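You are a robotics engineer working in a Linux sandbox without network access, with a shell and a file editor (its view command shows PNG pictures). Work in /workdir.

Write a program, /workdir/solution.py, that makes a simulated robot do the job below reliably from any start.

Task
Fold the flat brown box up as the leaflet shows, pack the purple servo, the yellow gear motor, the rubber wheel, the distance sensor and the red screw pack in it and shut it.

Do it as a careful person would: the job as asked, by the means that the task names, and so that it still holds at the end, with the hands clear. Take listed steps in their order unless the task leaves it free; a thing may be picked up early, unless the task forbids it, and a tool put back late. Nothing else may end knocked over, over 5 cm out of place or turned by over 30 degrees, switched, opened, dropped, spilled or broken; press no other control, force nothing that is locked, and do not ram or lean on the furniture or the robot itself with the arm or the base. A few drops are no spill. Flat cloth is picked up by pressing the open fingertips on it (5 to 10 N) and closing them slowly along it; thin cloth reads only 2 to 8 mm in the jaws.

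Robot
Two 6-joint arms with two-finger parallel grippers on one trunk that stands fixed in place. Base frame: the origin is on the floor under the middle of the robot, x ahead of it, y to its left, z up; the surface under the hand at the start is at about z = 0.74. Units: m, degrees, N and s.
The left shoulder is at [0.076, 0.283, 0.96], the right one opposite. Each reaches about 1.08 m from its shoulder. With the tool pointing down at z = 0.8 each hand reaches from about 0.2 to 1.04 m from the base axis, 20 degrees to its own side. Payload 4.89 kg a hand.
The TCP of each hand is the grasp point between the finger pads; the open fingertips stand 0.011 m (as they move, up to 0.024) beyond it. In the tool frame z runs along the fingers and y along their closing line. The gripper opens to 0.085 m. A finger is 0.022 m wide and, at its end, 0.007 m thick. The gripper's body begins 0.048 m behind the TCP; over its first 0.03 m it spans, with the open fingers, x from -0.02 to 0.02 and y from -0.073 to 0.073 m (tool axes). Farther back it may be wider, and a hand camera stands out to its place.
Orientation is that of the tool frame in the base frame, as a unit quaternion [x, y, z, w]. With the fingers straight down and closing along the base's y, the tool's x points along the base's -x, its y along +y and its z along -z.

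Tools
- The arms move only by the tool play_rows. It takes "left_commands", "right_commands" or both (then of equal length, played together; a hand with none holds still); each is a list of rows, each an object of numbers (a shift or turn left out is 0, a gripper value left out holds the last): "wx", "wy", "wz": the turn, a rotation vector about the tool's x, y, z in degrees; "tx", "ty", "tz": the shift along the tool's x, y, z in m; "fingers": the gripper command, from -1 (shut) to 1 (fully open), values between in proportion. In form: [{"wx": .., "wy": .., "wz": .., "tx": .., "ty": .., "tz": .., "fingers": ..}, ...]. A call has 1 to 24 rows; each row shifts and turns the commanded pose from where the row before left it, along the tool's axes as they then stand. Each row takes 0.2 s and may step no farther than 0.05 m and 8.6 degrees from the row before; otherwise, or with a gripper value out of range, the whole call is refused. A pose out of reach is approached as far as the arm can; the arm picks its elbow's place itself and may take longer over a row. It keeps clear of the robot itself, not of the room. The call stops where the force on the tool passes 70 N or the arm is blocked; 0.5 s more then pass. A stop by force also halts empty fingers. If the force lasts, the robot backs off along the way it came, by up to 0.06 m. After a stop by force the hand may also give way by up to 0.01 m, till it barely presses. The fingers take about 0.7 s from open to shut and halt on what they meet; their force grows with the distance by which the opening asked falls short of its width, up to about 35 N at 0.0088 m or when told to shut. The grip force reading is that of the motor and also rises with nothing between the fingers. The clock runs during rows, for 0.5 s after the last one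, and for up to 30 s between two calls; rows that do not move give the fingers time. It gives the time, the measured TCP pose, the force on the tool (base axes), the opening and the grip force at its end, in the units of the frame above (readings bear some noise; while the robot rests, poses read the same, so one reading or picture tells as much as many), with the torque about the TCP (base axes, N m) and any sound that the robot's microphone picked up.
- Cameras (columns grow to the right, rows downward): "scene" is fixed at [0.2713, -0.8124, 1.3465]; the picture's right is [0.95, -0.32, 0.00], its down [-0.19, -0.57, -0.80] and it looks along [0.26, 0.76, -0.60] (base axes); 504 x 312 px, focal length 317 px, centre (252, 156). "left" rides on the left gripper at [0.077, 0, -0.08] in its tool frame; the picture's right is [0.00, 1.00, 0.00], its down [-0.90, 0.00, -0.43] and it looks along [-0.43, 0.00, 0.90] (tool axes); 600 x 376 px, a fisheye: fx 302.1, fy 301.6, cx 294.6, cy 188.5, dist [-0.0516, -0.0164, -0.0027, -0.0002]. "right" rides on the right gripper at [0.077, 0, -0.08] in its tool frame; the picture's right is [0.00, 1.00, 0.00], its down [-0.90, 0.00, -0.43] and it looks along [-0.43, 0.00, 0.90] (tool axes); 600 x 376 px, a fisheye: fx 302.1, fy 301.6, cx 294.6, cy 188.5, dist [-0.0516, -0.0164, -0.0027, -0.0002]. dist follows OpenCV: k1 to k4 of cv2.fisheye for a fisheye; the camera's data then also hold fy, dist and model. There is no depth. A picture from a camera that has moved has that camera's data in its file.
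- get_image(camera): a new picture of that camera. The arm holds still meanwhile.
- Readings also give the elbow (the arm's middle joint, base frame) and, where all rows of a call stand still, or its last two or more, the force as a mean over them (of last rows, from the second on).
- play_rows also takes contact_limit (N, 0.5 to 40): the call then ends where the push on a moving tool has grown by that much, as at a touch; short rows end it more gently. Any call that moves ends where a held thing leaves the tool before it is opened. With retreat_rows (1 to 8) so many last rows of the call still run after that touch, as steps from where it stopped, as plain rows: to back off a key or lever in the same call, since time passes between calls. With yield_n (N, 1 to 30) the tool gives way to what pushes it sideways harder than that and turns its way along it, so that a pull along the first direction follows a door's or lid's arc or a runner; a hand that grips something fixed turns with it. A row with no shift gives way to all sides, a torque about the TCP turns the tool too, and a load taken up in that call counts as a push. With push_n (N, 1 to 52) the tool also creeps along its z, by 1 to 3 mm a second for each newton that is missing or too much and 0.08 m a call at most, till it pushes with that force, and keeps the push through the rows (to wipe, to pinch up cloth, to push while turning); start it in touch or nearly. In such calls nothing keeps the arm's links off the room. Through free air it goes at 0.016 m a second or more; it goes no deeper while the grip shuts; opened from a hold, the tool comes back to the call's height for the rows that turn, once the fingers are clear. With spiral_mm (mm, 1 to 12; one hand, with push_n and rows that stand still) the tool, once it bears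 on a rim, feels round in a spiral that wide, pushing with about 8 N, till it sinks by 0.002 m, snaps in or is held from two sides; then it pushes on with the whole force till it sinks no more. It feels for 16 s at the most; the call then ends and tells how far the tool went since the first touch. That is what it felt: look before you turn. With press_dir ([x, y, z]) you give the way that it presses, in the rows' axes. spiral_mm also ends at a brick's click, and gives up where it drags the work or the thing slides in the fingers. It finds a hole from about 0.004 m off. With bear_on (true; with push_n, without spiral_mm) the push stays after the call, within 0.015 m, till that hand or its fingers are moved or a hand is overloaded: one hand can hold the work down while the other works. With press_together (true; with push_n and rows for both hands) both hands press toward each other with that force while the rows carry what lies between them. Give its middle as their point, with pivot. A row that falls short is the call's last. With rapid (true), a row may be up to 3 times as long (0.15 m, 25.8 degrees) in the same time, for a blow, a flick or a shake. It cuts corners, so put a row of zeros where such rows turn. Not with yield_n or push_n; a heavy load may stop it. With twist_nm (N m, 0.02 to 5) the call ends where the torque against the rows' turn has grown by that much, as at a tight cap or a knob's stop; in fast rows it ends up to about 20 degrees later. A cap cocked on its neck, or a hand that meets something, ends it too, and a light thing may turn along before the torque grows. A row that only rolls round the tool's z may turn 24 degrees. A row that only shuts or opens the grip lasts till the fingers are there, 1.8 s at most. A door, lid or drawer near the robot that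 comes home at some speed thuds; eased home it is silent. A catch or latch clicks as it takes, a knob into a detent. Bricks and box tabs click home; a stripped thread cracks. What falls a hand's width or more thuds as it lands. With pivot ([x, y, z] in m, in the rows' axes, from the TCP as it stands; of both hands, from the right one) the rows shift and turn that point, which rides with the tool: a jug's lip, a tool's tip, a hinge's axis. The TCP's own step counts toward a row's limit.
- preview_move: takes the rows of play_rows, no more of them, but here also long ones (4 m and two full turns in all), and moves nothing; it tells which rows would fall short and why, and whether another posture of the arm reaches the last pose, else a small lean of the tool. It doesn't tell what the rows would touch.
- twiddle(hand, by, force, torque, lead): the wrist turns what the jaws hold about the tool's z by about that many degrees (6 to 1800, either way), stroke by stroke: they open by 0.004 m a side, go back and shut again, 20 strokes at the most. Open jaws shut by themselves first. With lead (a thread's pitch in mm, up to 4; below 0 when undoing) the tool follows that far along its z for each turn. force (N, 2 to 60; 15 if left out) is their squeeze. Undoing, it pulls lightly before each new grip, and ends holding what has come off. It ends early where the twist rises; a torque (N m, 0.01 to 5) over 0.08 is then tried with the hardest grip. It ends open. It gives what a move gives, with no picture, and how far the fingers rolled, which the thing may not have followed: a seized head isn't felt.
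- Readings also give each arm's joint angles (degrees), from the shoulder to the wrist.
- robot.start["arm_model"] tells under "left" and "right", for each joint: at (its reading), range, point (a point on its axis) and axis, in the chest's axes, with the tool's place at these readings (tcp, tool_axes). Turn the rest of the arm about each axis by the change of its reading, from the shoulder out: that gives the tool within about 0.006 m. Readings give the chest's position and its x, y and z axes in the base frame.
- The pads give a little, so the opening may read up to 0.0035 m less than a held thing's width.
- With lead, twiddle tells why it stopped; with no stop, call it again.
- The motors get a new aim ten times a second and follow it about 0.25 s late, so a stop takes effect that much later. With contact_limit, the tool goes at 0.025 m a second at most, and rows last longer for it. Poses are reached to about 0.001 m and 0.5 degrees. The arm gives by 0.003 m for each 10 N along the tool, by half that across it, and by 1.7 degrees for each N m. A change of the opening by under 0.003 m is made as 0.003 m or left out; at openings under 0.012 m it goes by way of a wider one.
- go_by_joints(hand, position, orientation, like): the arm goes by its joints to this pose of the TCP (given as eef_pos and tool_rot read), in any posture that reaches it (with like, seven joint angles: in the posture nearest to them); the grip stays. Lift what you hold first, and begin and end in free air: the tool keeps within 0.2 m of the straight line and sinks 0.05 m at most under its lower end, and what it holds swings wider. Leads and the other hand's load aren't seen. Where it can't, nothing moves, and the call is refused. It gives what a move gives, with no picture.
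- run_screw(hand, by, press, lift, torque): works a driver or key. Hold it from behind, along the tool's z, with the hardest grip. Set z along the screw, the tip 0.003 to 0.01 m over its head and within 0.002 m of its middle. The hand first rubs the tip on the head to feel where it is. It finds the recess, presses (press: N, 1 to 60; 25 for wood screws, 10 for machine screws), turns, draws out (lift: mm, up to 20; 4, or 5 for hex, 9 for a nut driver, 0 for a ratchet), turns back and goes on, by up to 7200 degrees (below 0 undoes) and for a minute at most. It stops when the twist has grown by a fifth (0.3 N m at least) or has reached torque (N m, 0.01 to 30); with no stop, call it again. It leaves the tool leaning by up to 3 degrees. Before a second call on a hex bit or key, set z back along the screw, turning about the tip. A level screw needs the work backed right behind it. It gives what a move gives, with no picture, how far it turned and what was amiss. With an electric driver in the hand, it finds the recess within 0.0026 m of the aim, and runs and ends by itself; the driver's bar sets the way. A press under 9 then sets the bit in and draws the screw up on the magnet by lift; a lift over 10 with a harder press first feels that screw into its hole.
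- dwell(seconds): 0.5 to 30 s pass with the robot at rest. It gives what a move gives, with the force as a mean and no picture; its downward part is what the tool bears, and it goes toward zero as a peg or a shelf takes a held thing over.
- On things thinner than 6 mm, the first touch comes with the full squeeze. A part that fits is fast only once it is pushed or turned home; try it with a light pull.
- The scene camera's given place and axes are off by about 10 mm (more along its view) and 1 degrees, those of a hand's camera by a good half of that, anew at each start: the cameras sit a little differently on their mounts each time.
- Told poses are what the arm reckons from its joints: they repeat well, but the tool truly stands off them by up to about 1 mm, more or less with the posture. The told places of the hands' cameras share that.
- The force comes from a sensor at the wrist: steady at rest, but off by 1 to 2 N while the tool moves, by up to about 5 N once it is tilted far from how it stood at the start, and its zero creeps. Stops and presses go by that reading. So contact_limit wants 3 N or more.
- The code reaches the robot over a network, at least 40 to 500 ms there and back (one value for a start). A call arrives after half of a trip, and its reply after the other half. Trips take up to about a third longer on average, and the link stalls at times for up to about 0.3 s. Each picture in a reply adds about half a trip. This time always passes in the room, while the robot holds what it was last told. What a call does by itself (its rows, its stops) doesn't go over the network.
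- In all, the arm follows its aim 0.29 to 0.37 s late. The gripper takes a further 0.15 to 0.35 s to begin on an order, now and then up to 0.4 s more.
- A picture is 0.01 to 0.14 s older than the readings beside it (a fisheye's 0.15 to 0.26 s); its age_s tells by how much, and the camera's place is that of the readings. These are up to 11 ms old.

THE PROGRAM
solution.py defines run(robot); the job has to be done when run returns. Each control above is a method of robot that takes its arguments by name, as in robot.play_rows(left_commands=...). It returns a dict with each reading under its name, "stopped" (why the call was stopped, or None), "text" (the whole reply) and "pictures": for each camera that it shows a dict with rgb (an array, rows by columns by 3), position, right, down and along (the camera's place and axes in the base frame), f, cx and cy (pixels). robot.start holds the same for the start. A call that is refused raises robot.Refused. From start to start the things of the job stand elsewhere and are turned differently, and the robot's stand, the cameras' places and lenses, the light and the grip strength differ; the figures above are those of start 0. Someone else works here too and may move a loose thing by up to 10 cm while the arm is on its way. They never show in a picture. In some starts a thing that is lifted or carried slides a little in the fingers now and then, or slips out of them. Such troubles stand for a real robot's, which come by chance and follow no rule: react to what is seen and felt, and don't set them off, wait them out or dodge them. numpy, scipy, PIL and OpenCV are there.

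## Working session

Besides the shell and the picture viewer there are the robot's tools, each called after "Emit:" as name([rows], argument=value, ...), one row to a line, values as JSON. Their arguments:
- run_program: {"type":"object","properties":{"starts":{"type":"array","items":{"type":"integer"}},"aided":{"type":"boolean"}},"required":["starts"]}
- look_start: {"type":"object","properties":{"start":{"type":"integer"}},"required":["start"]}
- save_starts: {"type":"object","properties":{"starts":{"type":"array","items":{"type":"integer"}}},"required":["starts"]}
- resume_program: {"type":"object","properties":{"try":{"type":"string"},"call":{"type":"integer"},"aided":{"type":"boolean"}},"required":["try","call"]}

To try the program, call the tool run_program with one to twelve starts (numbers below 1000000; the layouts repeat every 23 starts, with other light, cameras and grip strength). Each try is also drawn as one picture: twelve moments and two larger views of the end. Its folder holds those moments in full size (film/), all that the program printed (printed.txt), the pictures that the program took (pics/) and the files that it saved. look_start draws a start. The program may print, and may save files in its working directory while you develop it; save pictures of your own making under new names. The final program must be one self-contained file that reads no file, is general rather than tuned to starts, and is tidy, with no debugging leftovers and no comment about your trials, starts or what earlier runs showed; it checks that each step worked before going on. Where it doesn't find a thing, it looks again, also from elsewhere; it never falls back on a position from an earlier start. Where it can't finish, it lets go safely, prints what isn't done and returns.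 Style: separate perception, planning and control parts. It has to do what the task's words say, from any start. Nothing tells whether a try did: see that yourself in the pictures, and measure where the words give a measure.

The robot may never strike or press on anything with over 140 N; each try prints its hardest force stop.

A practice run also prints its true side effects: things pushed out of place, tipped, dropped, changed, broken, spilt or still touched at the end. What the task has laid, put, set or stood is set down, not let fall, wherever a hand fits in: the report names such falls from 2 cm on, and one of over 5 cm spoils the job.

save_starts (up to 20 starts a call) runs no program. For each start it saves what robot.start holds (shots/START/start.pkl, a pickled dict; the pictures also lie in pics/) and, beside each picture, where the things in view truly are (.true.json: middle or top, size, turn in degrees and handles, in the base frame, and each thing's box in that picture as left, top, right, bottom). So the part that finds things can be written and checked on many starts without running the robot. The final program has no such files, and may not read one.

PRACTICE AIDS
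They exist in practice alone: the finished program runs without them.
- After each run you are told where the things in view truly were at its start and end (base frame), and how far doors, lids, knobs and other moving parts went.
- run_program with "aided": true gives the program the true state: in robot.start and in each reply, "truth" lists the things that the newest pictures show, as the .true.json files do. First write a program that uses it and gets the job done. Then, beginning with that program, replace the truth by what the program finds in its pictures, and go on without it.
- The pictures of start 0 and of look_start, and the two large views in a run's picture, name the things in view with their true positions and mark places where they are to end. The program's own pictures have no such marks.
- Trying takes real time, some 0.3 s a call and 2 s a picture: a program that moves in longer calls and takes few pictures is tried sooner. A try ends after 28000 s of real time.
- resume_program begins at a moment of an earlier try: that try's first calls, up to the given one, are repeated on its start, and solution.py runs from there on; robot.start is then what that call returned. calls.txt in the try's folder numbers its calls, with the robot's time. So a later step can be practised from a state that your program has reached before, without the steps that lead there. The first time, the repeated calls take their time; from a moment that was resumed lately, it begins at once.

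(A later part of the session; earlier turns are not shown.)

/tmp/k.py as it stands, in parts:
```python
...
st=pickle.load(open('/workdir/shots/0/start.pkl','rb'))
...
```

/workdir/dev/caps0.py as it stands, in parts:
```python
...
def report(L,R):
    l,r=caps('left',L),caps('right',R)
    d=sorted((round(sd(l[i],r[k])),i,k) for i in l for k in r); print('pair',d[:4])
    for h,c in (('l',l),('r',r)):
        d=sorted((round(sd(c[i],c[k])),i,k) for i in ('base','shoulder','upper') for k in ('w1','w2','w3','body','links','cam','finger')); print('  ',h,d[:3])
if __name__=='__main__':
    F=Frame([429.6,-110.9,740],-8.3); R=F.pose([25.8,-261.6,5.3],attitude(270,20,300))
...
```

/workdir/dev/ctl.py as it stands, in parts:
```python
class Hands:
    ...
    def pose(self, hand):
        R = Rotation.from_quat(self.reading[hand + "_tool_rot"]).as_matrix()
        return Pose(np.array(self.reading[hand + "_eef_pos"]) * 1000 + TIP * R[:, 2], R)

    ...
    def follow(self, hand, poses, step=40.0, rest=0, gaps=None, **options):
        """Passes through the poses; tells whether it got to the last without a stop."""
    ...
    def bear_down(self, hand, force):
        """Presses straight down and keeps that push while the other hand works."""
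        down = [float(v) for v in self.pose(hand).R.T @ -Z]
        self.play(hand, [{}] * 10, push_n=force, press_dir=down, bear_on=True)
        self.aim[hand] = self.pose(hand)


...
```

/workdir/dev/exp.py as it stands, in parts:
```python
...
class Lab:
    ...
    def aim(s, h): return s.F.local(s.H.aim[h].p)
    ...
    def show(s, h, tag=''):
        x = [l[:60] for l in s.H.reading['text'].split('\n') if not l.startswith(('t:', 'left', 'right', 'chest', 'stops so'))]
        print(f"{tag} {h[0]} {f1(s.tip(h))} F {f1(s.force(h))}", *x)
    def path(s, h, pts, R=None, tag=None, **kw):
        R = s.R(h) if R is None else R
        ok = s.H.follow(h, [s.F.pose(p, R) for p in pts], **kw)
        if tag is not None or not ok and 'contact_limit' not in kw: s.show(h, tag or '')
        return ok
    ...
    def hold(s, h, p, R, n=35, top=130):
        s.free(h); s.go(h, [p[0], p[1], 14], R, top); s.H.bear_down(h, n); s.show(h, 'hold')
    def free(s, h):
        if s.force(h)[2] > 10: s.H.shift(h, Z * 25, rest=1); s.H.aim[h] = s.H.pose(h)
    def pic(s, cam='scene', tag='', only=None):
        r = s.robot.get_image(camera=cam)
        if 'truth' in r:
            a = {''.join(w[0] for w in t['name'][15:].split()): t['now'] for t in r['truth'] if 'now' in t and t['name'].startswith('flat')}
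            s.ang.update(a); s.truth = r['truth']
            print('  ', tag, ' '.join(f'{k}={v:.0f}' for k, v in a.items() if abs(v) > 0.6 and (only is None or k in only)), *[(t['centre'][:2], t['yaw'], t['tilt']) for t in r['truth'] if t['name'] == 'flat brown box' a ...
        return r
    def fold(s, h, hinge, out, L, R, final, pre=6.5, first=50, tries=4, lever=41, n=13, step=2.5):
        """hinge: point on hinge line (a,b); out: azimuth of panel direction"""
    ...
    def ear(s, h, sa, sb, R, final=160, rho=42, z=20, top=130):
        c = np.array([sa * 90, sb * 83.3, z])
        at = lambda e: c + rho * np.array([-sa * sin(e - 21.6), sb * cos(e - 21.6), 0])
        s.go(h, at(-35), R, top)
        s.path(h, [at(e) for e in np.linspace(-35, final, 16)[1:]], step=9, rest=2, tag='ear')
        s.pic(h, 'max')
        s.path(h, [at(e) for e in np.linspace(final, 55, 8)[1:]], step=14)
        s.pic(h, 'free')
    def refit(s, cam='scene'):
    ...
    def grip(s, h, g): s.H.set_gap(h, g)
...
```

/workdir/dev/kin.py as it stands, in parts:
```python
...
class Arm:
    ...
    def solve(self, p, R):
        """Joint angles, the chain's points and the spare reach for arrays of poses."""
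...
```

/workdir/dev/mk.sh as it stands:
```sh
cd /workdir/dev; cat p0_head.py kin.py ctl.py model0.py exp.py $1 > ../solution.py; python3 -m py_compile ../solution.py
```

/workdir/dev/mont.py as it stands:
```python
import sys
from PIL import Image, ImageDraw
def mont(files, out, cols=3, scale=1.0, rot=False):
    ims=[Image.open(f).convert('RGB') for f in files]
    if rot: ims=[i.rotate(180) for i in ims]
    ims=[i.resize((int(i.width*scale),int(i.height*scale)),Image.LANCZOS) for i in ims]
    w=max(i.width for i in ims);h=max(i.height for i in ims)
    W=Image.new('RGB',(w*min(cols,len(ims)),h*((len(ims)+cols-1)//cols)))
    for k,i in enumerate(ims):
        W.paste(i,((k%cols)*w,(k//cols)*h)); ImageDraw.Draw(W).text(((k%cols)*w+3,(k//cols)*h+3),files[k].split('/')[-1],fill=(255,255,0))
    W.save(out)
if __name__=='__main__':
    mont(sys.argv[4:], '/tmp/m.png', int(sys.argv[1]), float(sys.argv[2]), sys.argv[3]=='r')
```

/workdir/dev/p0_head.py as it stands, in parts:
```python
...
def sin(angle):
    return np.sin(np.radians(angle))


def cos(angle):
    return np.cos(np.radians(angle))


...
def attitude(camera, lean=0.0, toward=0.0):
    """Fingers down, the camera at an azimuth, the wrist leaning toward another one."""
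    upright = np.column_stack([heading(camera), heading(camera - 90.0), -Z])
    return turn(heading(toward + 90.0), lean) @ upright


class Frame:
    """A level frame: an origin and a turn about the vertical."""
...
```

```bash
cd /workdir/dev
cat > e15.py <<'EOF'
def lidpose(be, s_, r, lam):
    A = be + s_
    E = np.array([0, -86.5 - 53.2 * cos(be) - r * cos(A) - 1.5 * sin(A), 1.5 + 53.2 * sin(be) + r * sin(A) - 1.5 * cos(A)])
    return E - 11 * np.array([0, cos(lam), sin(lam)]), attitude(270, lam, 270)
def run(robot):
    s = Lab(robot, (434.8, -112.3), -8.9); h = 'right'; K = ('bw', 'l', 'lbe', 'rbe', 'lf', 'llw', 'rlw')
    def go(*st, cam='scene', step=10):
        s.H.follow(h, [s.F.pose(*lidpose(*q)) for q in st], step=step, rest=2); s.show(h, str(st[-1])); s.pic(cam, '', K)
    s.go(h, [0, -335, 8], attitude(270), top=200)
    s.path(h, [[0, -312, 12], [0, -308, 40], [0, -290, 90], [0, -258, 120]], step=15, rest=2, tag='up')
    go((15, 35, 130, 20), (15, 45, 80, 40), (12, 55, 40, 40), (12, 60, 12, 40), cam='left')
    go((25, 50, 9, 40), (40, 40, 5, 40), cam='left')
    go((55, 30, 0, 40), (70, 0, -3, 35), (91, 0, -5, 30), cam='left')
    go((60, 0, -3, 35), (30, 10, 0, 40), (10, 20, 20, 40), cam='left', step=15)
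    s.free('left'); s.go('left', [0, 86, 66], attitude(90, 30, 90), top=110); s.H.bear_down('left', 22); s.show('left', 'hold'); s.refit('left')
    go((40, 10, 0, 40), (55, 20, 0, 40), (70, 20, 3, 35), (90, 25, 8, 30), cam='left')
    go((90, 35, 22, 20), (90, 50, 28, 10))
    go((90, 65, 35, 0), (90, 72, 70, 0))
    go((90, 76, 120, 0), (90, 82, 130, 0))
    go((90, 86, 130, 0), (90, 91, 130, 0), step=4)
    s.path(h, [s.aim(h) + Z * 20], step=4, rest=2, tag='off'); s.pic('scene', '', K)
    s.path(h, [s.aim(h) + Z * 100], step=20, rest=2, tag='off'); s.pic('scene', '', K)
EOF
sh mk.sh e15.py
```

```text
(no output)
```

Emit:
resume_program(try="024_start0", call=158, aided=true)

```text
start 0: the program crashed; ended at 333 s after 11 calls; force stops 1, the hardest at 70 N; side effects: spares lid is still touched; picture: runs/026_start0/film.png
truly, at the start (base frame, m): flat brown box middle [0.423, -0.108, 0.741], turned 172.0 degrees; purple servo middle [0.495, 0.162, 0.75], turned 114.0 degrees; flat brown box inside top [0.423, -0.11, 0.743], turned 172.0 degrees; yellow gear motor middle [0.727, 0.214, 0.749], turned 131.0 degrees; rubber wheel middle [0.597, 0.21, 0.749], turned 67.0 degrees; distance sensor middle [0.707, 0.032, 0.749], turned -121.0 degrees; red screw pack middle [0.629, -0.004, 0.749], turned 67.0 degrees; box leaflet middle [0.817, -0.257, 0.873], turned -87.0 degrees; flat brown box left back ear middle [0.519, -0.235, 0.741], turned to 0.0 degrees (shut 90.0, open 0.0); flat brown box left side middle [0.535, -0.124, 0.741], turned to -0.0 degrees (shut 90.0, open 0.0); flat brown box left lid wing middle [0.494, -0.345, 0.741], turned to 0.0 degrees (shut 90.0, open 0.0); flat brown box left front ear middle [0.551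, -0.013, 0.741], turned to -0.0 degrees (shut 90.0, open 0.0); flat brown box back wall middle [0.407, -0.221, 0.741], turned to -0.0 degrees (shut 90.0, open 0.0); flat brown box lid middle [0.392, -0.327, 0.741], turned to 0.0 degrees (shut 90.0, open 0.0); flat brown box inner wall middle [0.447, 0.063, 0.741], turned to -0.0 degrees (shut 90.0, open 0.0); flat brown box lid flap middle [0.378, -0.43, 0.741], turned to 0.0 degrees (shut 90.0, open 0.0)
truly, at the end (base frame, m): flat brown box middle [0.45, -0.046, 0.741], turned 171.0 degrees; flat brown box inside top [0.45, -0.048, 0.743], turned 171.0 degrees; yellow gear motor middle [0.727, 0.214, 0.749], turned 131.0 degrees; rubber wheel middle [0.597, 0.21, 0.749], turned 67.0 degrees; distance sensor middle [0.707, 0.032, 0.749], turned -121.0 degrees; red screw pack middle [0.629, -0.004, 0.749], turned 67.0 degrees; flat brown box lid middle [0.416, -0.251, 0.792], turned to 26.1 degrees (shut 90.0, open 0.0); flat brown box wall top middle [0.463, 0.036, 0.795], turned to 80.8 degrees (shut 90.0, open 0.0); flat brown box inner wall middle [0.463, 0.032, 0.769], turned to 98.3 degrees (shut 90.0, open 0.0); flat brown box lid flap middle [0.408, -0.305, 0.854], turned to 95.6 degrees (shut 90.0, open 0.0); flat brown box right lid wing middle [0.337, -0.23, 0.811], turned to 89.6 degrees (shut 90.0, open 0.0); flat brown box left lid wing middle [0.498, -0.256, 0.811], turned to 92.2 degrees (shut 90.0, open 0.0); flat brown box right side middle [0.364, -0.032, 0.768], turned to 88.7 degrees (shut 90.0, open 0.0); flat brown box left side middle [0.536, -0.06, 0.768], turned to 88.7 degrees (shut 90.0, open 0.0); flat brown box back wall middle [0.432, -0.158, 0.745], turned to 6.8 degrees (shut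 90.0, open 0.0); flat brown box right back ear middle [0.379, -0.122, 0.769], turned to 84.9 degrees (shut 90.0, open 0.0)
truly, parts that move: flat brown box left back ear turns from 90 (shut) to 0 (open) degrees: 0 at the start, 0 to 85.5 on the way, 84.7 at the end; flat brown box left side turns from 90 (shut) to 0 (open) degrees: -0 at the start, -0 to 88.7 on the way, 88.7 at the end; flat brown box left lid wing turns from 90 (shut) to 0 (open) degrees: 0 at the start, 0 to 92.2 on the way, 92.2 at the end; flat brown box left front ear turns from 90 (shut) to 0 (open) degrees: -0 at the start, -0 to -0 on the way, -0 at the end; flat brown box back wall turns from 90 (shut) to 0 (open) degrees: -0 at the start, -0.2 to 15.5 on the way, 6.8 at the end; flat brown box lid turns from 90 (shut) to 0 (open) degrees: 0 at the start, 0 to 56.3 on the way, 26.1 at the end; flat brown box inner wall turns from 90 (shut) to 0 (open) degrees: -0 at the start, -0 to 98.5 on the way, 98.3 at the end; flat brown box lid flap turns from 90 (shut) to 0 (open) degrees: 0 at the start, 0 to 157.5 on the way, 95.6 at the end
up r -0.5,-258.3,120.4 F -0.6,-0.7,-0.7
(12, 60, 12, 40) r 1.7,-162.7,24.4 F -5.3,-34.6,25.9
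    l=56 lf=158 rlw=90 llw=92
(40, 40, 5, 40) r 2.7,-161.4,25.4 F -0.7,-2.1,0.7 stopped in row 3 (left hand): the force on the tool passed i
    l=47 lf=154 bw=6 rlw=90 llw=92
(91, 0, -5, 30) r -0.4,-96.8,43.8 F -0.4,-2.9,-0.2
    l=50 rbe=85 bw=16 lbe=85 lf=156 rlw=90 llw=92 ([0.45, -0.046], 171.0, 0)
(10, 20, 20, 40) r -0.4,-165.2,12.0 F -0.3,-1.1,-0.3
    l=26 rbe=85 bw=7 lbe=85 lf=96 rlw=90 llw=92 ([0.45, -0.047], 171.0, 0)
GO OFF 0.0,86.0,66.0 l 1.7,89.3,66.7 F -1.2,2.4,0.6
int angles: [-28.7, 16.4, 0.0, 152.1, 152.7, 52.9, -114.9]
right_elbow: [0.1688, -0.471, 1.368]
left joints allow a turn about the tool's z of: [100.0, -250.0]
chest position: [-0.0001, 0.0002, 0.96]
chest axes: [[1.0, 0.0, 0.0], [0.0, 1.0, 0.0], [0.0, 0.0, 1.0]]
stops so far: 3, the hardest at 70 N
Traceback (most recent call last):
  File "solution.py", line 336, in run
    s.free('left'); s.go('left', [0, 86, 66], attitude(90, 30, 90), top=110); s.H.bear_down('left', 22); s.show('left', 'hold'); s.refit('left')
                    ~~~~^^^^^^^^^^^^^^^^^^^^^^^^^^^^^^^^^^^^^^^^^^^^^^^^^^^^
  File "solution.py", line 237, in go
    if np.linalg.norm(s.H.pose(h).p - e.p) > 2: s.show(h, 'GO OFF ' + f1(p)); print(s.H.reading['text'][-300:]); raise Trouble
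                                                                                                                 ^^^^^^^^^^^^^
<run_path>.Trouble
```

```bash
cd /workdir/dev; ls ../runs/026_start0/pics/*.png ../runs/026_start0/film | tail -20; python3 mont.py 2 1.3 r $(ls ../runs/026_start0/pics/*left.png | tail -4)
```

```text
../runs/026_start0/pics/205_left.png
../runs/026_start0/pics/207_left.png
../runs/026_start0/pics/210_left.png
../runs/026_start0/pics/212_left.png

../runs/026_start0/film:
00_312s.png
01_312s.png
02_312s.png
03_329s.png
04_329s.png
05_329s.png
06_329s.png
07_329s.png
08_329s.png
09_333s.png
10_333s.png
11_333s.png
```

View /tmp/m.png

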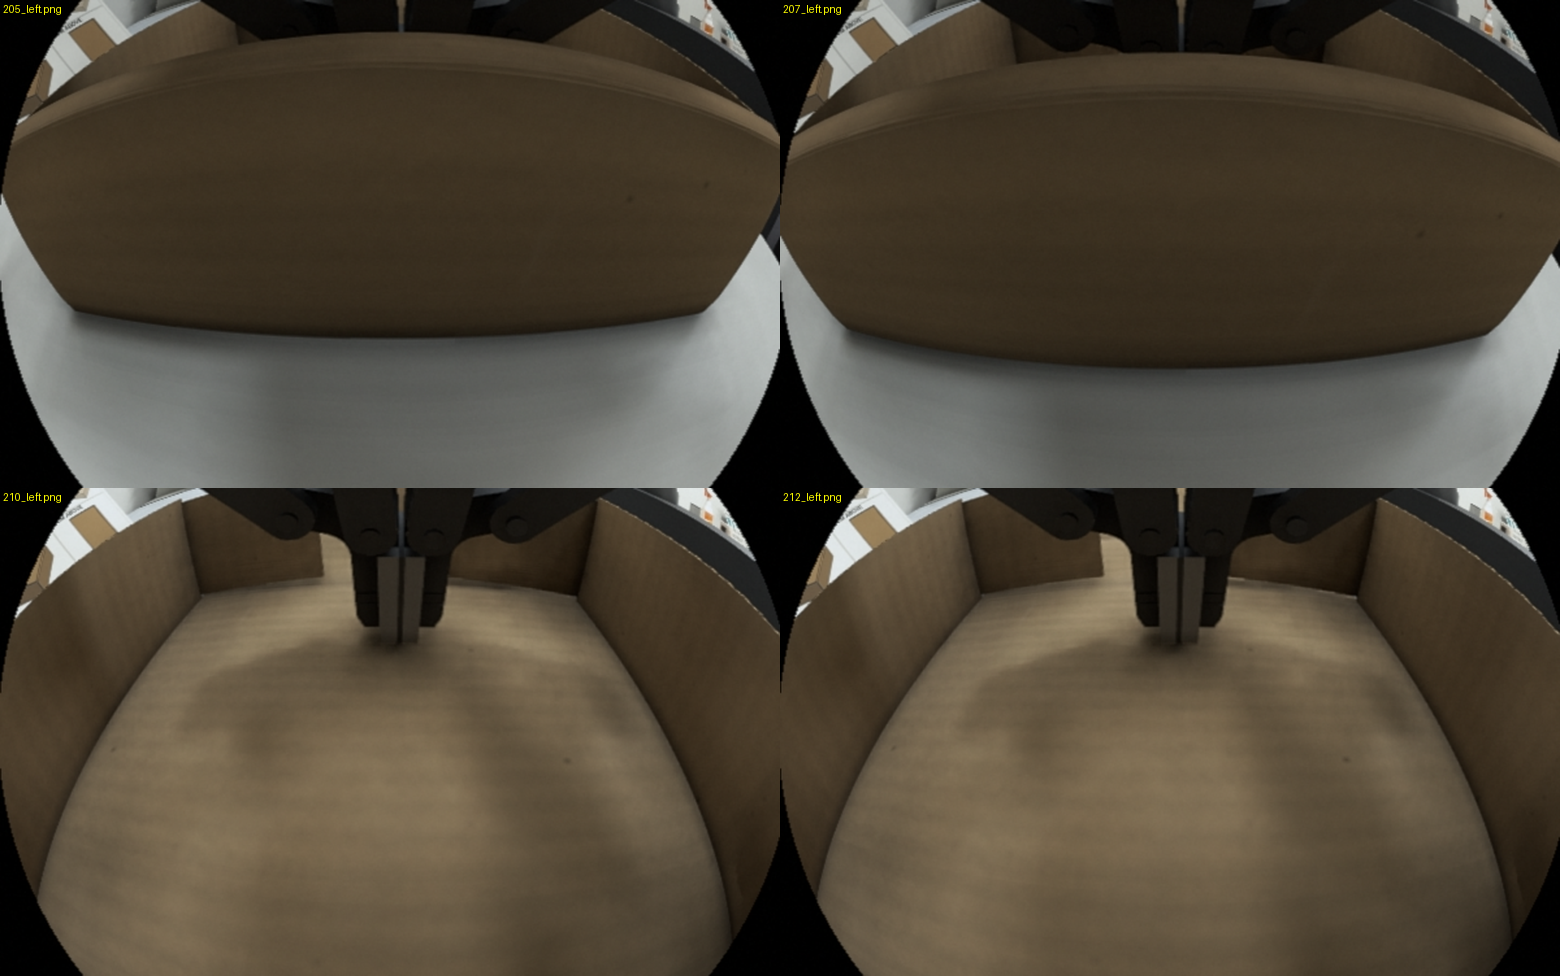

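```bash
cd /workdir/dev
cat > e15.py <<'EOF'
CAM = 0
def lidpose(be, s_, r, lam, pre=0):
    A = be + s_
    E = np.array([0, -86.5 - 53.2 * cos(be) - r * cos(A) - (1.5 - pre) * sin(A), 1.5 + 53.2 * sin(be) + r * sin(A) - (1.5 - pre) * cos(A)])
    n = np.array([0, sin(A), cos(A)]); f = np.array([0, cos(lam), sin(lam)]); up = np.array([0, -sin(lam), cos(lam)])
    c = max((6.35 * f, 13 * f + 6.5 * up, -6.35 * f), key=lambda v: v @ n)
    return E - c, attitude(CAM, lam, 270)
def run(robot):
    s = Lab(robot, (434.8, -112.3), -8.9); h = 'right'; K = ('bw', 'l', 'lbe', 'rbe', 'lf', 'llw', 'rlw')
    global CAM; CAM = 180
    def go(*st, cam='scene', step=10):
        s.H.follow(h, [s.F.pose(*lidpose(*q)) for q in st], step=step, rest=2); s.show(h, str(st[-1])); s.pic(cam, '', K)
    s.go(h, [0, -335, 8], attitude(270), top=200)
    s.path(h, [[0, -312, 12], [0, -308, 40], [0, -290, 90], [0, -258, 120], [0, -210, 148], [0, -160, 160]], step=15, rest=2, tag='up'); s.pic('scene', '', K)
    s.path(h, [[0, -320, 160]], step=20); s.pic('scene', 'free', K)
    s.go(h, [0, -290, 10], attitude(CAM, 42, 270), top=100)
    s.path(h, [[0, -200, 7], [0, -160, 7]], step=10, rest=2, tag='in'); s.pic('scene', '', K)
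    go((12, 60, 8, 42, 1), (25, 50, 6, 42, 2), (40, 40, 3, 42, 1), step=6)
    go((55, 30, 0, 40), (70, 0, -3, 35), (91, 0, -5, 30))
    go((60, 0, -3, 35), (30, 10, 0, 40), (10, 20, 20, 40), step=15)
EOF
sh mk.sh e15.py; python3 - <<'EOF'
exec(open('caps0.py').read().split("if __name__")[0])
F=Frame([434.8,-112.3,740],-8.9)
for cam in (0,180):
  for p in ([0,-290,10],[0,-160,7],[0,-95,50]):
    P=F.pose(p,attitude(cam,42,270)); print(cam,A['right'].solve(*P)[0].round()); 
report(F.pose([0,20,6],attitude(90,20,90)),F.pose([0,-290,10],attitude(180,42,270)))
EOF
```

```text
0 [-50.  14. 148. 131.  60. 130.]
0 [-29.  19. 152. 154.  51. 154.]
0 [-17.  12. 150. 156.  49. 169.]
180 [-50.  14. 148. 131.  60. -50.]
180 [-29.  19. 152. 154.  51. -26.]
180 [-17.  12. 150. 156.  49. -11.]
pair [(285, 'links', 'shoulder'), (288, 'body', 'shoulder'), (292, 'finger', 'finger'), (292, 'w3', 'shoulder')]
   l [(268, 'upper', 'w2'), (276, 'upper', 'w1'), (334, 'upper', 'w3')]
   r [(110, 'upper', 'w2'), (120, 'upper', 'w1'), (122, 'shoulder', 'w2')]
```

Emit:
resume_program(try="024_start0", call=158, aided=true)

```text
start 0: the program ran to its end; ended at 340 s after 14 calls; force stops 0; side effects: spares is still touched; spares lid is still touched; picture: runs/027_start0/film.png
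truly, at the start (base frame, m): flat brown box middle [0.423, -0.108, 0.741], turned 172.0 degrees; purple servo middle [0.495, 0.162, 0.75], turned 114.0 degrees; flat brown box inside top [0.423, -0.11, 0.743], turned 172.0 degrees; yellow gear motor middle [0.727, 0.214, 0.749], turned 131.0 degrees; rubber wheel middle [0.597, 0.21, 0.749], turned 67.0 degrees; distance sensor middle [0.707, 0.032, 0.749], turned -121.0 degrees; red screw pack middle [0.629, -0.004, 0.749], turned 67.0 degrees; box leaflet middle [0.817, -0.257, 0.873], turned -87.0 degrees; flat brown box left back ear middle [0.519, -0.235, 0.741], turned to 0.0 degrees (shut 90.0, open 0.0); flat brown box left side middle [0.535, -0.124, 0.741], turned to -0.0 degrees (shut 90.0, open 0.0); flat brown box left lid wing middle [0.494, -0.345, 0.741], turned to 0.0 degrees (shut 90.0, open 0.0); flat brown box left front ear middle [0.551, -0.013, 0.741], turned to -0.0 degrees (shut 90.0, open 0.0); flat brown box back wall middle [0.407, -0.221, 0.741], turned to -0.0 degrees (shut 90.0, open 0.0); flat brown box lid middle [0.392, -0.327, 0.741], turned to 0.0 degrees (shut 90.0, open 0.0); flat brown box inner wall middle [0.447, 0.063, 0.741], turned to -0.0 degrees (shut 90.0, open 0.0); flat brown box lid flap middle [0.378, -0.43, 0.741], turned to 0.0 degrees (shut 90.0, open 0.0)
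truly, at the end (base frame, m): flat brown box middle [0.436, -0.112, 0.741], turned 171.0 degrees; flat brown box inside top [0.436, -0.114, 0.743], turned 171.0 degrees; yellow gear motor middle [0.727, 0.214, 0.749], turned 131.0 degrees; rubber wheel middle [0.597, 0.21, 0.749], turned 67.0 degrees; distance sensor middle [0.707, 0.032, 0.749], turned -121.0 degrees; red screw pack middle [0.629, -0.004, 0.749], turned 67.0 degrees; flat brown box lid middle [0.403, -0.331, 0.744], turned to 1.4 degrees (shut 90.0, open 0.0); flat brown box inner wall middle [0.448, -0.034, 0.769], turned to 98.5 degrees (shut 90.0, open 0.0); flat brown box front wall middle [0.449, -0.027, 0.768], turned to 89.5 degrees (shut 90.0, open 0.0); flat brown box wall top middle [0.449, -0.03, 0.795], turned to 80.7 degrees (shut 90.0, open 0.0); flat brown box back wall middle [0.419, -0.224, 0.741], turned to 0.0 degrees (shut 90.0, open 0.0); flat brown box right front ear middle [0.392, -0.021, 0.769], turned to 89.6 degrees (shut 90.0, open 0.0); flat brown box left front ear middle [0.506, -0.039, 0.769], turned to 89.6 degrees (shut 90.0, open 0.0); flat brown box right side middle [0.35, -0.099, 0.768], turned to 88.7 degrees (shut 90.0, open 0.0); flat brown box right lid wing middle [0.322, -0.322, 0.764], turned to 89.6 degrees (shut 90.0, open 0.0); flat brown box left side middle [0.522, -0.125, 0.768], turned to 88.7 degrees (shut 90.0, open 0.0)
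truly, parts that move: flat brown box left back ear turns from 90 (shut) to 0 (open) degrees: 0 at the start, 0 to 85.5 on the way, 85.5 at the end; flat brown box left side turns from 90 (shut) to 0 (open) degrees: -0 at the start, -0 to 88.7 on the way, 88.7 at the end; flat brown box left lid wing turns from 90 (shut) to 0 (open) degrees: 0 at the start, 0 to 92.2 on the way, 92.2 at the end; flat brown box left front ear turns from 90 (shut) to 0 (open) degrees: -0 at the start, -0 to 89.6 on the way, 89.6 at the end; flat brown box back wall turns from 90 (shut) to 0 (open) degrees: -0 at the start, -0 to 3.2 on the way, 0 at the end; flat brown box lid turns from 90 (shut) to 0 (open) degrees: 0 at the start, -0.1 to 59.3 on the way, 1.4 at the end; flat brown box inner wall turns from 90 (shut) to 0 (open) degrees: -0 at the start, -0 to 98.5 on the way, 98.5 at the end; flat brown box lid flap turns from 90 (shut) to 0 (open) degrees: 0 at the start, 0 to 149.9 on the way, 149.9 at the end
up r 0.3,-160.4,159.6 F -0.6,-0.6,-0.2
    lf=95 l=59 rlw=90 llw=92 rbe=86 lbe=86 ([0.436, -0.112], 171.0, 0)
   free lf=95 rbe=86 lbe=86 bw=3 l=18 rlw=90 ([0.436, -0.112], 171.0, 0)
in r -0.5,-160.3,7.1 F -0.3,-1.2,-0.3
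    l=2 rlw=90 llw=92 rbe=86 ([0.436, -0.112], 171.0, 0)
(40, 40, 3, 42, 1) r -0.4,-134.0,24.3 F -0.6,-1.0,-0.8
    bw=2 l=5 rbe=86 lbe=86 rlw=90 ([0.436, -0.112], 171.0, 0)
(91, 0, -5, 30) r -0.4,-95.9,37.2 F 0.1,-1.2,-0.4
    bw=2 rbe=86 lbe=86 l=5 rlw=90 ([0.436, -0.112], 171.0, 0)
(10, 20, 20, 40) r -0.6,-163.4,6.6 F -0.7,-0.7,0.2
    l=1 rlw=90 llw=92 rbe=86 ([0.436, -0.112], 171.0, 0)
```

```bash
cd /workdir/dev
python3 - <<'EOF'
s=open('e15.py').read()
i=s.index("    s.go(h, [0, -335, 8]"); k=s.index("    go((12, 60, 8")
s=s[:i]+'''    s.go(h, [0, -335, 8], attitude(270), top=200)
    s.path(h, [[0, -312, 12], [0, -308, 40], [0, -290, 90], [0, -258, 120], [0, -220, 145]], step=15, rest=2, tag='up'); s.pic('scene', '', K)
    s.path(h, [[0, -340, 145]], step=20); s.pic('scene', 'free', K)
    s.go(h, [0, -335, 12], attitude(CAM, 42, 270), top=100)
    for pts in ([[0, -310, 12], [0, -285, 40], [0, -255, 80]], [[0, -225, 95], [0, -195, 75]], [[0, -175, 35], [0, -158, 7]]):
        s.path(h, pts, step=10, rest=2, tag='in'); s.pic('scene', '', K)
'''+s[k:]
s=s.replace("go((60, 0, -3, 35), (30, 10, 0, 40), (10, 20, 20, 40), step=15)","go((60, 0, -3, 35), (30, 10, 0, 40), step=15); s.path(h, [[0, -200, 40], [0, -300, 60]], step=20); s.pic('scene', 'free', K)")
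open('e15.py','w').write(s)
EOF
sh mk.sh e15.py
```

```text
(no output)
```

Emit:
resume_program(try="024_start0", call=158, aided=true)

```text
start 0: the program ran to its end; ended at 347 s after 20 calls; force stops 0; side effects: spares is still touched; picture: runs/028_start0/film.png
truly, at the start (base frame, m): flat brown box middle [0.423, -0.108, 0.741], turned 172.0 degrees; purple servo middle [0.495, 0.162, 0.75], turned 114.0 degrees; flat brown box inside top [0.423, -0.11, 0.743], turned 172.0 degrees; yellow gear motor middle [0.727, 0.214, 0.749], turned 131.0 degrees; rubber wheel middle [0.597, 0.21, 0.749], turned 67.0 degrees; distance sensor middle [0.707, 0.032, 0.749], turned -121.0 degrees; red screw pack middle [0.629, -0.004, 0.749], turned 67.0 degrees; box leaflet middle [0.817, -0.257, 0.873], turned -87.0 degrees; flat brown box left back ear middle [0.519, -0.235, 0.741], turned to 0.0 degrees (shut 90.0, open 0.0); flat brown box left side middle [0.535, -0.124, 0.741], turned to -0.0 degrees (shut 90.0, open 0.0); flat brown box left lid wing middle [0.494, -0.345, 0.741], turned to 0.0 degrees (shut 90.0, open 0.0); flat brown box left front ear middle [0.551, -0.013, 0.741], turned to -0.0 degrees (shut 90.0, open 0.0); flat brown box back wall middle [0.407, -0.221, 0.741], turned to -0.0 degrees (shut 90.0, open 0.0); flat brown box lid middle [0.392, -0.327, 0.741], turned to 0.0 degrees (shut 90.0, open 0.0); flat brown box inner wall middle [0.447, 0.063, 0.741], turned to -0.0 degrees (shut 90.0, open 0.0); flat brown box lid flap middle [0.378, -0.43, 0.741], turned to 0.0 degrees (shut 90.0, open 0.0)
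truly, at the end (base frame, m): flat brown box middle [0.437, -0.113, 0.741], turned 172.0 degrees; yellow gear motor middle [0.727, 0.214, 0.749], turned 131.0 degrees; rubber wheel middle [0.597, 0.21, 0.749], turned 67.0 degrees; distance sensor middle [0.707, 0.032, 0.749], turned -121.0 degrees; red screw pack middle [0.629, -0.004, 0.749], turned 67.0 degrees; flat brown box inner wall middle [0.448, -0.034, 0.769], turned to 98.3 degrees (shut 90.0, open 0.0); flat brown box front wall middle [0.449, -0.027, 0.768], turned to 89.5 degrees (shut 90.0, open 0.0); flat brown box wall top middle [0.449, -0.03, 0.795], turned to 80.8 degrees (shut 90.0, open 0.0); flat brown box right side middle [0.35, -0.1, 0.768], turned to 88.7 degrees (shut 90.0, open 0.0); flat brown box left side middle [0.523, -0.125, 0.768], turned to 88.7 degrees (shut 90.0, open 0.0); flat brown box right back ear middle [0.367, -0.188, 0.769], turned to 85.8 degrees (shut 90.0, open 0.0); flat brown box back wall middle [0.421, -0.22, 0.757], turned to 34.7 degrees (shut 90.0, open 0.0); flat brown box lid middle [0.411, -0.282, 0.842], turned to 24.9 degrees (shut 90.0, open 0.0); flat brown box lid flap middle [0.408, -0.303, 0.922], turned to 94.3 degrees (shut 90.0, open 0.0); flat brown box right lid wing middle [0.332, -0.254, 0.855], turned to 89.6 degrees (shut 90.0, open 0.0); flat brown box left lid wing middle [0.494, -0.278, 0.855], turned to 92.2 degrees (shut 90.0, open 0.0)
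truly, parts that move: flat brown box left back ear turns from 90 (shut) to 0 (open) degrees: 0 at the start, 0 to 89.4 on the way, 85.6 at the end; flat brown box left side turns from 90 (shut) to 0 (open) degrees: -0 at the start, -0 to 88.7 on the way, 88.7 at the end; flat brown box left lid wing turns from 90 (shut) to 0 (open) degrees: 0 at the start, 0 to 92.2 on the way, 92.2 at the end; flat brown box left front ear turns from 90 (shut) to 0 (open) degrees: -0 at the start, -0 to -0 on the way, -0 at the end; flat brown box back wall turns from 90 (shut) to 0 (open) degrees: -0 at the start, -0 to 87.6 on the way, 34.7 at the end; flat brown box lid turns from 90 (shut) to 0 (open) degrees: 0 at the start, 0 to 52.9 on the way, 24.9 at the end; flat brown box inner wall turns from 90 (shut) to 0 (open) degrees: -0 at the start, -0 to 98.5 on the way, 98.3 at the end; flat brown box lid flap turns from 90 (shut) to 0 (open) degrees: 0 at the start, 0 to 94.7 on the way, 94.3 at the end
up r -0.5,-220.4,144.8 F -0.1,-0.8,0.0
    lf=95 l=40 rlw=90 llw=92 rbe=86 lbe=86 ([0.436, -0.112], 171.0, 0)
   free lf=95 rbe=86 lbe=86 bw=3 l=9 rlw=90 ([0.436, -0.112], 171.0, 0)
in r -0.4,-255.2,79.3 F -0.4,-1.4,-1.3
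    lf=95 l=24 rlw=90 llw=92 rbe=86 ([0.436, -0.113], 171.0, 0)
in r -0.3,-195.4,74.4 F -0.4,-2.1,0.2
    l=50 lf=94 rlw=90 llw=92 rbe=86 ([0.436, -0.112], 171.0, 0)
in r -0.1,-158.6,6.1 F -0.2,-1.9,-0.2
    bw=18 l=53 rbe=86 lbe=86 rlw=90 ([0.436, -0.113], 171.0, 0)
(40, 40, 3, 42, 1) r 0.1,-135.8,25.4 F 0.5,-5.4,-0.4
    bw=36 l=45 rbe=86 lbe=86 rlw=90
(91, 0, -5, 30) r 0.6,-96.1,37.4 F -0.1,-2.3,0.8
    bw=88 rbe=89 lbe=89 l=29 rlw=90
(30, 10, 0, 40) r 0.3,-140.1,13.4 F -0.2,-0.8,-0.6
    bw=46 l=28 rbe=86 lbe=86 rlw=90
   free rbe=86 lbe=86 bw=35 l=25 lf=94
```

```bash
cd /workdir/dev; tail -2 ../runs/028_start0/calls.txt | tr '\n' ';'
python3 - <<'EOF'
s=open('e15.py').read()
i=s.index("    s.go(h, [0, -335, 8]")
s=s[:i].replace("(434.8, -112.3), -8.9","(436.5, -112.8), -8.6")+'''    s.free('left'); s.go('left', [0, 86, 66], attitude(90, 30, 90), top=110); s.H.bear_down('left', 22); s.show('left', 'hold'); s.refit('left')
    s.path(h, [[0, -200, 40]], step=20)
    go((33, 25, 3, 42), (55, 20, 0, 40), (70, 20, 3, 35), (91, 25, 8, 30))
    go((91, 35, 18, 20), (91, 50, 24, 10), step=5)
    go((91, 65, 30, 0), (91, 70, 70, 0))
    go((91, 73, 120, 0), (91, 80, 135, 0))
    go((91, 85, 135, 0), (91, 90, 135, 0), step=4)
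    s.path(h, [s.aim(h) + Z * 20], step=4, rest=2, tag='off'); s.pic('scene', '', K)
    s.path(h, [s.aim(h) + Z * 100], step=20, rest=2, tag='off'); s.pic('scene', '', K)
'''
open('e16.py','w').write(s)
EOF
sh mk.sh e16.py
```

```text
177 346.5 s play_rows;178 346.6 s get_image;
```

Emit:
resume_program(try="028_start0", call=177, aided=true)

```text
start 0: the program ran to its end; ended at 375 s after 19 calls; force stops 1, the hardest at 86 N; side effects: spares lid is still touched; picture: runs/029_start0/film.png
truly, at the start (base frame, m): flat brown box middle [0.423, -0.108, 0.741], turned 172.0 degrees; purple servo middle [0.495, 0.162, 0.75], turned 114.0 degrees; flat brown box inside top [0.423, -0.11, 0.743], turned 172.0 degrees; yellow gear motor middle [0.727, 0.214, 0.749], turned 131.0 degrees; rubber wheel middle [0.597, 0.21, 0.749], turned 67.0 degrees; distance sensor middle [0.707, 0.032, 0.749], turned -121.0 degrees; red screw pack middle [0.629, -0.004, 0.749], turned 67.0 degrees; box leaflet middle [0.817, -0.257, 0.873], turned -87.0 degrees; flat brown box left back ear middle [0.519, -0.235, 0.741], turned to 0.0 degrees (shut 90.0, open 0.0); flat brown box left side middle [0.535, -0.124, 0.741], turned to -0.0 degrees (shut 90.0, open 0.0); flat brown box left lid wing middle [0.494, -0.345, 0.741], turned to 0.0 degrees (shut 90.0, open 0.0); flat brown box left front ear middle [0.551, -0.013, 0.741], turned to -0.0 degrees (shut 90.0, open 0.0); flat brown box back wall middle [0.407, -0.221, 0.741], turned to -0.0 degrees (shut 90.0, open 0.0); flat brown box lid middle [0.392, -0.327, 0.741], turned to 0.0 degrees (shut 90.0, open 0.0); flat brown box inner wall middle [0.447, 0.063, 0.741], turned to -0.0 degrees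 (shut 90.0, open 0.0); flat brown box lid flap middle [0.378, -0.43, 0.741], turned to 0.0 degrees (shut 90.0, open 0.0)
truly, at the end (base frame, m): flat brown box middle [0.437, -0.115, 0.741], turned 171.0 degrees; yellow gear motor middle [0.727, 0.214, 0.749], turned 131.0 degrees; rubber wheel middle [0.597, 0.21, 0.749], turned 67.0 degrees; distance sensor middle [0.707, 0.032, 0.749], turned -121.0 degrees; red screw pack middle [0.629, -0.004, 0.749], turned 67.0 degrees; flat brown box lid flap middle [0.447, -0.046, 0.825], turned to 95.0 degrees (shut 90.0, open 0.0); flat brown box wall top middle [0.449, -0.032, 0.795], turned to 81.0 degrees (shut 90.0, open 0.0); flat brown box front wall middle [0.45, -0.029, 0.768], turned to 89.5 degrees (shut 90.0, open 0.0); flat brown box inner wall middle [0.449, -0.036, 0.769], turned to 98.2 degrees (shut 90.0, open 0.0); flat brown box lid middle [0.435, -0.128, 0.82], turned to 75.6 degrees (shut 90.0, open 0.0); flat brown box right lid wing middle [0.355, -0.105, 0.802], turned to 89.6 degrees (shut 90.0, open 0.0); flat brown box left lid wing middle [0.516, -0.13, 0.802], turned to 92.0 degrees (shut 90.0, open 0.0); flat brown box right side middle [0.351, -0.102, 0.768], turned to 89.2 degrees (shut 90.0, open 0.0); flat brown box left side middle [0.522, -0.128, 0.768], turned to 89.2 degrees (shut 90.0, open 0.0); flat brown box back wall middle [0.423, -0.202, 0.768], turned to 85.9 degrees (shut 90.0, open 0.0); flat brown box right back ear middle [0.367, -0.189, 0.768], turned to 89.3 degrees (shut 90.0, open 0.0)
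truly, parts that move: flat brown box left back ear turns from 90 (shut) to 0 (open) degrees: 0 at the start, 0 to 90.1 on the way, 90 at the end; flat brown box left side turns from 90 (shut) to 0 (open) degrees: -0 at the start, -0 to 89.2 on the way, 89.2 at the end; flat brown box left lid wing turns from 90 (shut) to 0 (open) degrees: 0 at the start, 0 to 92.2 on the way, 92 at the end; flat brown box left front ear turns from 90 (shut) to 0 (open) degrees: -0 at the start, -0 to -0 on the way, -0 at the end; flat brown box back wall turns from 90 (shut) to 0 (open) degrees: -0 at the start, -0 to 90.5 on the way, 85.9 at the end; flat brown box lid turns from 90 (shut) to 0 (open) degrees: 0 at the start, 0 to 90 on the way, 75.6 at the end; flat brown box inner wall turns from 90 (shut) to 0 (open) degrees: -0 at the start, -0 to 98.5 on the way, 98.2 at the end; flat brown box lid flap turns from 90 (shut) to 0 (open) degrees: 0 at the start, 0 to 97.9 on the way, 95 at the end
hold l 0.2,86.1,55.9 F -5.4,5.1,21.6
frame 436.6,-112.7,-8.2 4
(91, 25, 8, 30) r -0.8,-89.3,59.6 F 0.6,-2.3,0.2
    bw=88 l=30 rbe=90 lbe=90 rlw=90 llw=92
(91, 50, 24, 10) r -0.7,-73.9,70.2 F -0.7,-3.1,1.2
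    l=47 bw=90 lf=94 rbe=90 lbe=90 llw=92 rlw=90
(91, 70, 70, 0) r -0.5,-25.5,79.7 F 0.1,-1.0,1.3
    l=69 lf=94 llw=92 rlw=90 bw=90 rbe=90 lbe=90
(91, 80, 135, 0) r -0.8,41.7,77.5 F -0.2,-0.1,0.6
    lf=98 l=80 rlw=90 llw=92 bw=90
(91, 90, 135, 0) r -0.3,56.2,54.9 F -0.8,-4.0,4.4
    lf=98 l=90 rlw=90 llw=92 bw=90
off r -0.9,54.7,69.0 F 0.3,-5.1,-10.0
    lf=95 l=86 rlw=90 llw=92 bw=89
off r -3.5,43.8,102.4 F -0.8,-0.7,-1.5 stopped in row 5 (left hand): the force on the tool passed i
    lf=95 l=76 rlw=90 llw=92 bw=86 ([0.437, -0.115], 171.0, 0)
```

```bash
cd /workdir/dev
python3 - <<'EOF'
s=open('e15.py').read()
head=s[:s.index("def run(robot)")].replace("CAM = 0","CAM = 180")
open('lid0.py','w').write(head)
open('e17.py','w').write(head+'''
def run(robot):
    s = Lab(robot); K = ('bw', 'l', 'lf', 'llw', 'rlw')
    s.refit(); s.grip('left', 0)
    s.free('right'); s.go('right', [0, -200, 130])
    s.hold('left', (0, 25), attitude(90, 20, 90), 35)
    h = 'right'
    s.ear(h, -1, -1, attitude(270, 10, 270), final=160, z=14)
    s.ear(h, 1, -1, attitude(270, 10, 270), final=160, z=14)
    s.go(h, [0, -400, 130], attitude(270))
    s.hold('left', (-10, -170), attitude(90, 25, 90), 45)
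    s.fold(h, (82.5, -235), 0, 43.5, attitude(180), 172, n=6, step=20, lever=33, pre=5.5)
    s.fold(h, (0, -302.7), 270, 45.3, attitude(270), 92, n=6, step=20, lever=34, pre=5.5)
    s.path(h, [[0, -365, 40], [0, -365, 120]]); s.refit()
    s.free('left'); s.go('left', [-100, -100, 150], attitude(0))
    s.hold('right', (25, -255), attitude(270, 20, 300), 45)
    s.fold('left', (-82.5, -225), 180, 43.5, attitude(0, 20, 90), 174, n=6, step=20, lever=33, pre=5.5)
    s.hold('left', (0, 20), attitude(90, 20, 90), 30)
    s.free(h); s.go(h, [0, -370, 12], attitude(CAM, 42, 270), top=120); s.refit()
    def go(*st, cam='scene', step=10):
        s.H.follow(h, [s.F.pose(*lidpose(*q)) for q in st], step=step, rest=2); s.show(h, str(st[-1])); s.pic(cam, '', K)
    for pts in ([[0, -330, 12], [0, -300, 35], [0, -262, 75]], [[0, -225, 95], [0, -195, 75]], [[0, -175, 35], [0, -158, 7]]):
        s.path(h, pts, step=10, rest=2, tag='in'); s.pic('scene', '', K)
    go((12, 60, 8, 42, 1), (25, 50, 6, 42, 2), (40, 40, 3, 42, 1), (55, 30, 0, 40), (70, 0, -3, 35), (92, 0, -5, 30), step=8)
    s.H.follow(h, [s.F.pose(*lidpose(*q)) for q in ((60, 0, -3, 35), (30, 10, 0, 40))], step=15); s.path(h, [[0, -200, 40]], step=20); s.pic('scene', 'free', K)
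''')
EOF
sh mk.sh e17.py
```

```text
(no output)
```

Emit:
resume_program(try="019_start0", call=82, aided=true)

```text
start 0: the program crashed; ended at 204 s after 23 calls; force stops 0; side effects: spares lid is still touched; picture: runs/030_start0/film.png
truly, at the start (base frame, m): flat brown box middle [0.423, -0.108, 0.741], turned 172.0 degrees; purple servo middle [0.495, 0.162, 0.75], turned 114.0 degrees; flat brown box inside top [0.423, -0.11, 0.743], turned 172.0 degrees; yellow gear motor middle [0.727, 0.214, 0.749], turned 131.0 degrees; rubber wheel middle [0.597, 0.21, 0.749], turned 67.0 degrees; distance sensor middle [0.707, 0.032, 0.749], turned -121.0 degrees; red screw pack middle [0.629, -0.004, 0.749], turned 67.0 degrees; box leaflet middle [0.817, -0.257, 0.873], turned -87.0 degrees; flat brown box left back ear middle [0.519, -0.235, 0.741], turned to 0.0 degrees (shut 90.0, open 0.0); flat brown box left side middle [0.535, -0.124, 0.741], turned to -0.0 degrees (shut 90.0, open 0.0); flat brown box left lid wing middle [0.494, -0.345, 0.741], turned to 0.0 degrees (shut 90.0, open 0.0); flat brown box left front ear middle [0.551, -0.013, 0.741], turned to -0.0 degrees (shut 90.0, open 0.0); flat brown box back wall middle [0.407, -0.221, 0.741], turned to -0.0 degrees (shut 90.0, open 0.0); flat brown box lid middle [0.392, -0.327, 0.741], turned to 0.0 degrees (shut 90.0, open 0.0); flat brown box inner wall middle [0.447, 0.063, 0.741], turned to -0.0 degrees (shut 90.0, open 0.0); flat brown box lid flap middle [0.378, -0.43, 0.741], turned to 0.0 degrees (shut 90.0, open 0.0)
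truly, at the end (base frame, m): flat brown box middle [0.428, -0.11, 0.742], turned 172.0 degrees; purple servo middle [0.495, 0.162, 0.75], turned 114.0 degrees; flat brown box inside top [0.428, -0.111, 0.743], turned 172.0 degrees; yellow gear motor middle [0.727, 0.214, 0.749], turned 131.0 degrees; rubber wheel middle [0.597, 0.21, 0.749], turned 67.0 degrees; distance sensor middle [0.707, 0.032, 0.749], turned -121.0 degrees; red screw pack middle [0.629, -0.004, 0.749], turned 67.0 degrees; flat brown box left lid wing middle [0.499, -0.346, 0.742], turned to 0.4 degrees (shut 90.0, open 0.0); flat brown box back wall middle [0.413, -0.222, 0.741], turned to -0.2 degrees (shut 90.0, open 0.0); flat brown box lid middle [0.398, -0.329, 0.741], turned to 0.2 degrees (shut 90.0, open 0.0); flat brown box right back ear middle [0.359, -0.186, 0.769], turned to 85.9 degrees (shut 90.0, open 0.0); flat brown box left back ear middle [0.474, -0.202, 0.769], turned to 85.1 degrees (shut 90.0, open 0.0); flat brown box right lid wing middle [0.296, -0.318, 0.742], turned to 0.5 degrees (shut 90.0, open 0.0); flat brown box lid flap middle [0.384, -0.431, 0.742], turned to 0.0 degrees (shut 90.0, open 0.0); flat brown box right side middle [0.342, -0.098, 0.768], turned to 88.7 degrees (shut 90.0, open 0.0); flat brown box left side middle [0.514, -0.121, 0.768], turned to 88.7 degrees (shut 90.0, open 0.0)
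truly, parts that move: flat brown box left back ear turns from 90 (shut) to 0 (open) degrees: 0 at the start, -24 to 162.9 on the way, 85.1 at the end; flat brown box left side turns from 90 (shut) to 0 (open) degrees: -0 at the start, -0 to 88.7 on the way, 88.7 at the end; flat brown box left lid wing turns from 90 (shut) to 0 (open) degrees: 0 at the start, 0 to 0.4 on the way, 0.4 at the end; flat brown box left front ear turns from 90 (shut) to 0 (open) degrees: -0 at the start, -0 to -0 on the way, -0 at the end; flat brown box back wall turns from 90 (shut) to 0 (open) degrees: -0 at the start, -0.2 to 0.6 on the way, -0.2 at the end; flat brown box lid turns from 90 (shut) to 0 (open) degrees: 0 at the start, -0.5 to 0.2 on the way, 0.2 at the end; flat brown box inner wall turns from 90 (shut) to 0 (open) degrees: -0 at the start, -0 to 99.4 on the way, 98.7 at the end; flat brown box lid flap turns from 90 (shut) to 0 (open) degrees: 0 at the start, 0 to 0 on the way, 0 at the end
frame 427.0,-108.4,-7.8 5
hold l -0.4,25.2,6.2 F -8.3,4.3,35.1
ear r -62.5,-52.1,14.3 F 0.6,-0.4,-0.5
   max rbe=164 iw=99 fw=90 wt=80 rs=89 rfe=90 ls=89 lbe=-24
   free rbe=86 iw=99 fw=90 wt=80 rfe=90 ls=89 rs=89
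ear r 62.3,-51.4,15.3 F -0.7,-0.4,-0.6
   max lbe=163 iw=99 fw=90 wt=80 ls=89 rfe=90 rs=89 rbe=86
   free lbe=85 iw=99 fw=90 wt=80 rfe=90 ls=89 rs=89
hold l -9.3,-169.9,7.1 F -10.0,8.4,44.4
GO OFF 143.0,-235.0,6.0 r 142.0,-234.6,7.8 F -0.1,0.3,0.4
, 0.0, 127.1, 149.8, 89.9, -1.4]
right_elbow: [0.2232, -0.4388, 1.3519]
right joints allow a turn about the tool's z of: [170.0, -170.0]
chest position: [-0.0007, 0.0003, 0.9598]
chest axes: [[1.0, 0.0001, 0.0008], [-0.0001, 1.0, -0.0005], [-0.0008, 0.0005, 1.0]]
stops so far: 2, the hardest at 70 N
Traceback (most recent call last):
  File "solution.py", line 340, in run
    s.fold(h, (82.5, -235), 0, 43.5, attitude(180), 172, n=6, step=20, lever=33, pre=5.5)
    ~~~~~~^^^^^^^^^^^^^^^^^^^^^^^^^^^^^^^^^^^^^^^^^^^^^^^^^^^^^^^^^^^^^^^^^^^^^^^^^^^^^^^
  File "solution.py", line 253, in fold
    if s.aim(h)[2] > 10: s.go(h, c + o * (L + 17) + Z * 6, R)
                         ~~~~^^^^^^^^^^^^^^^^^^^^^^^^^^^^^^^^
  File "solution.py", line 237, in go
    if np.linalg.norm(s.H.pose(h).p - e.p) > 2: s.show(h, 'GO OFF ' + f1(p)); print(s.H.reading['text'][-300:]); raise Trouble
                                                                                                                 ^^^^^^^^^^^^^
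<run_path>.Trouble
```

```bash
cd /workdir/dev; sed -i 's/+ \[e\]): s.show(h, .GO STOPPED.)/+ [e], rest=1): s.show(h, "GO STOPPED")/; s/- e.p) > 2: s.show/- e.p) > 5: s.show/' exp.py; grep -n "GO STOPPED" exp.py | cut -c1-150; sh mk.sh e17.py
```

```text
28:        if not s.H.follow(h, [a1] + s.A[h].between(a1, e1, n) + [e], rest=1): s.show(h, "GO STOPPED")
```

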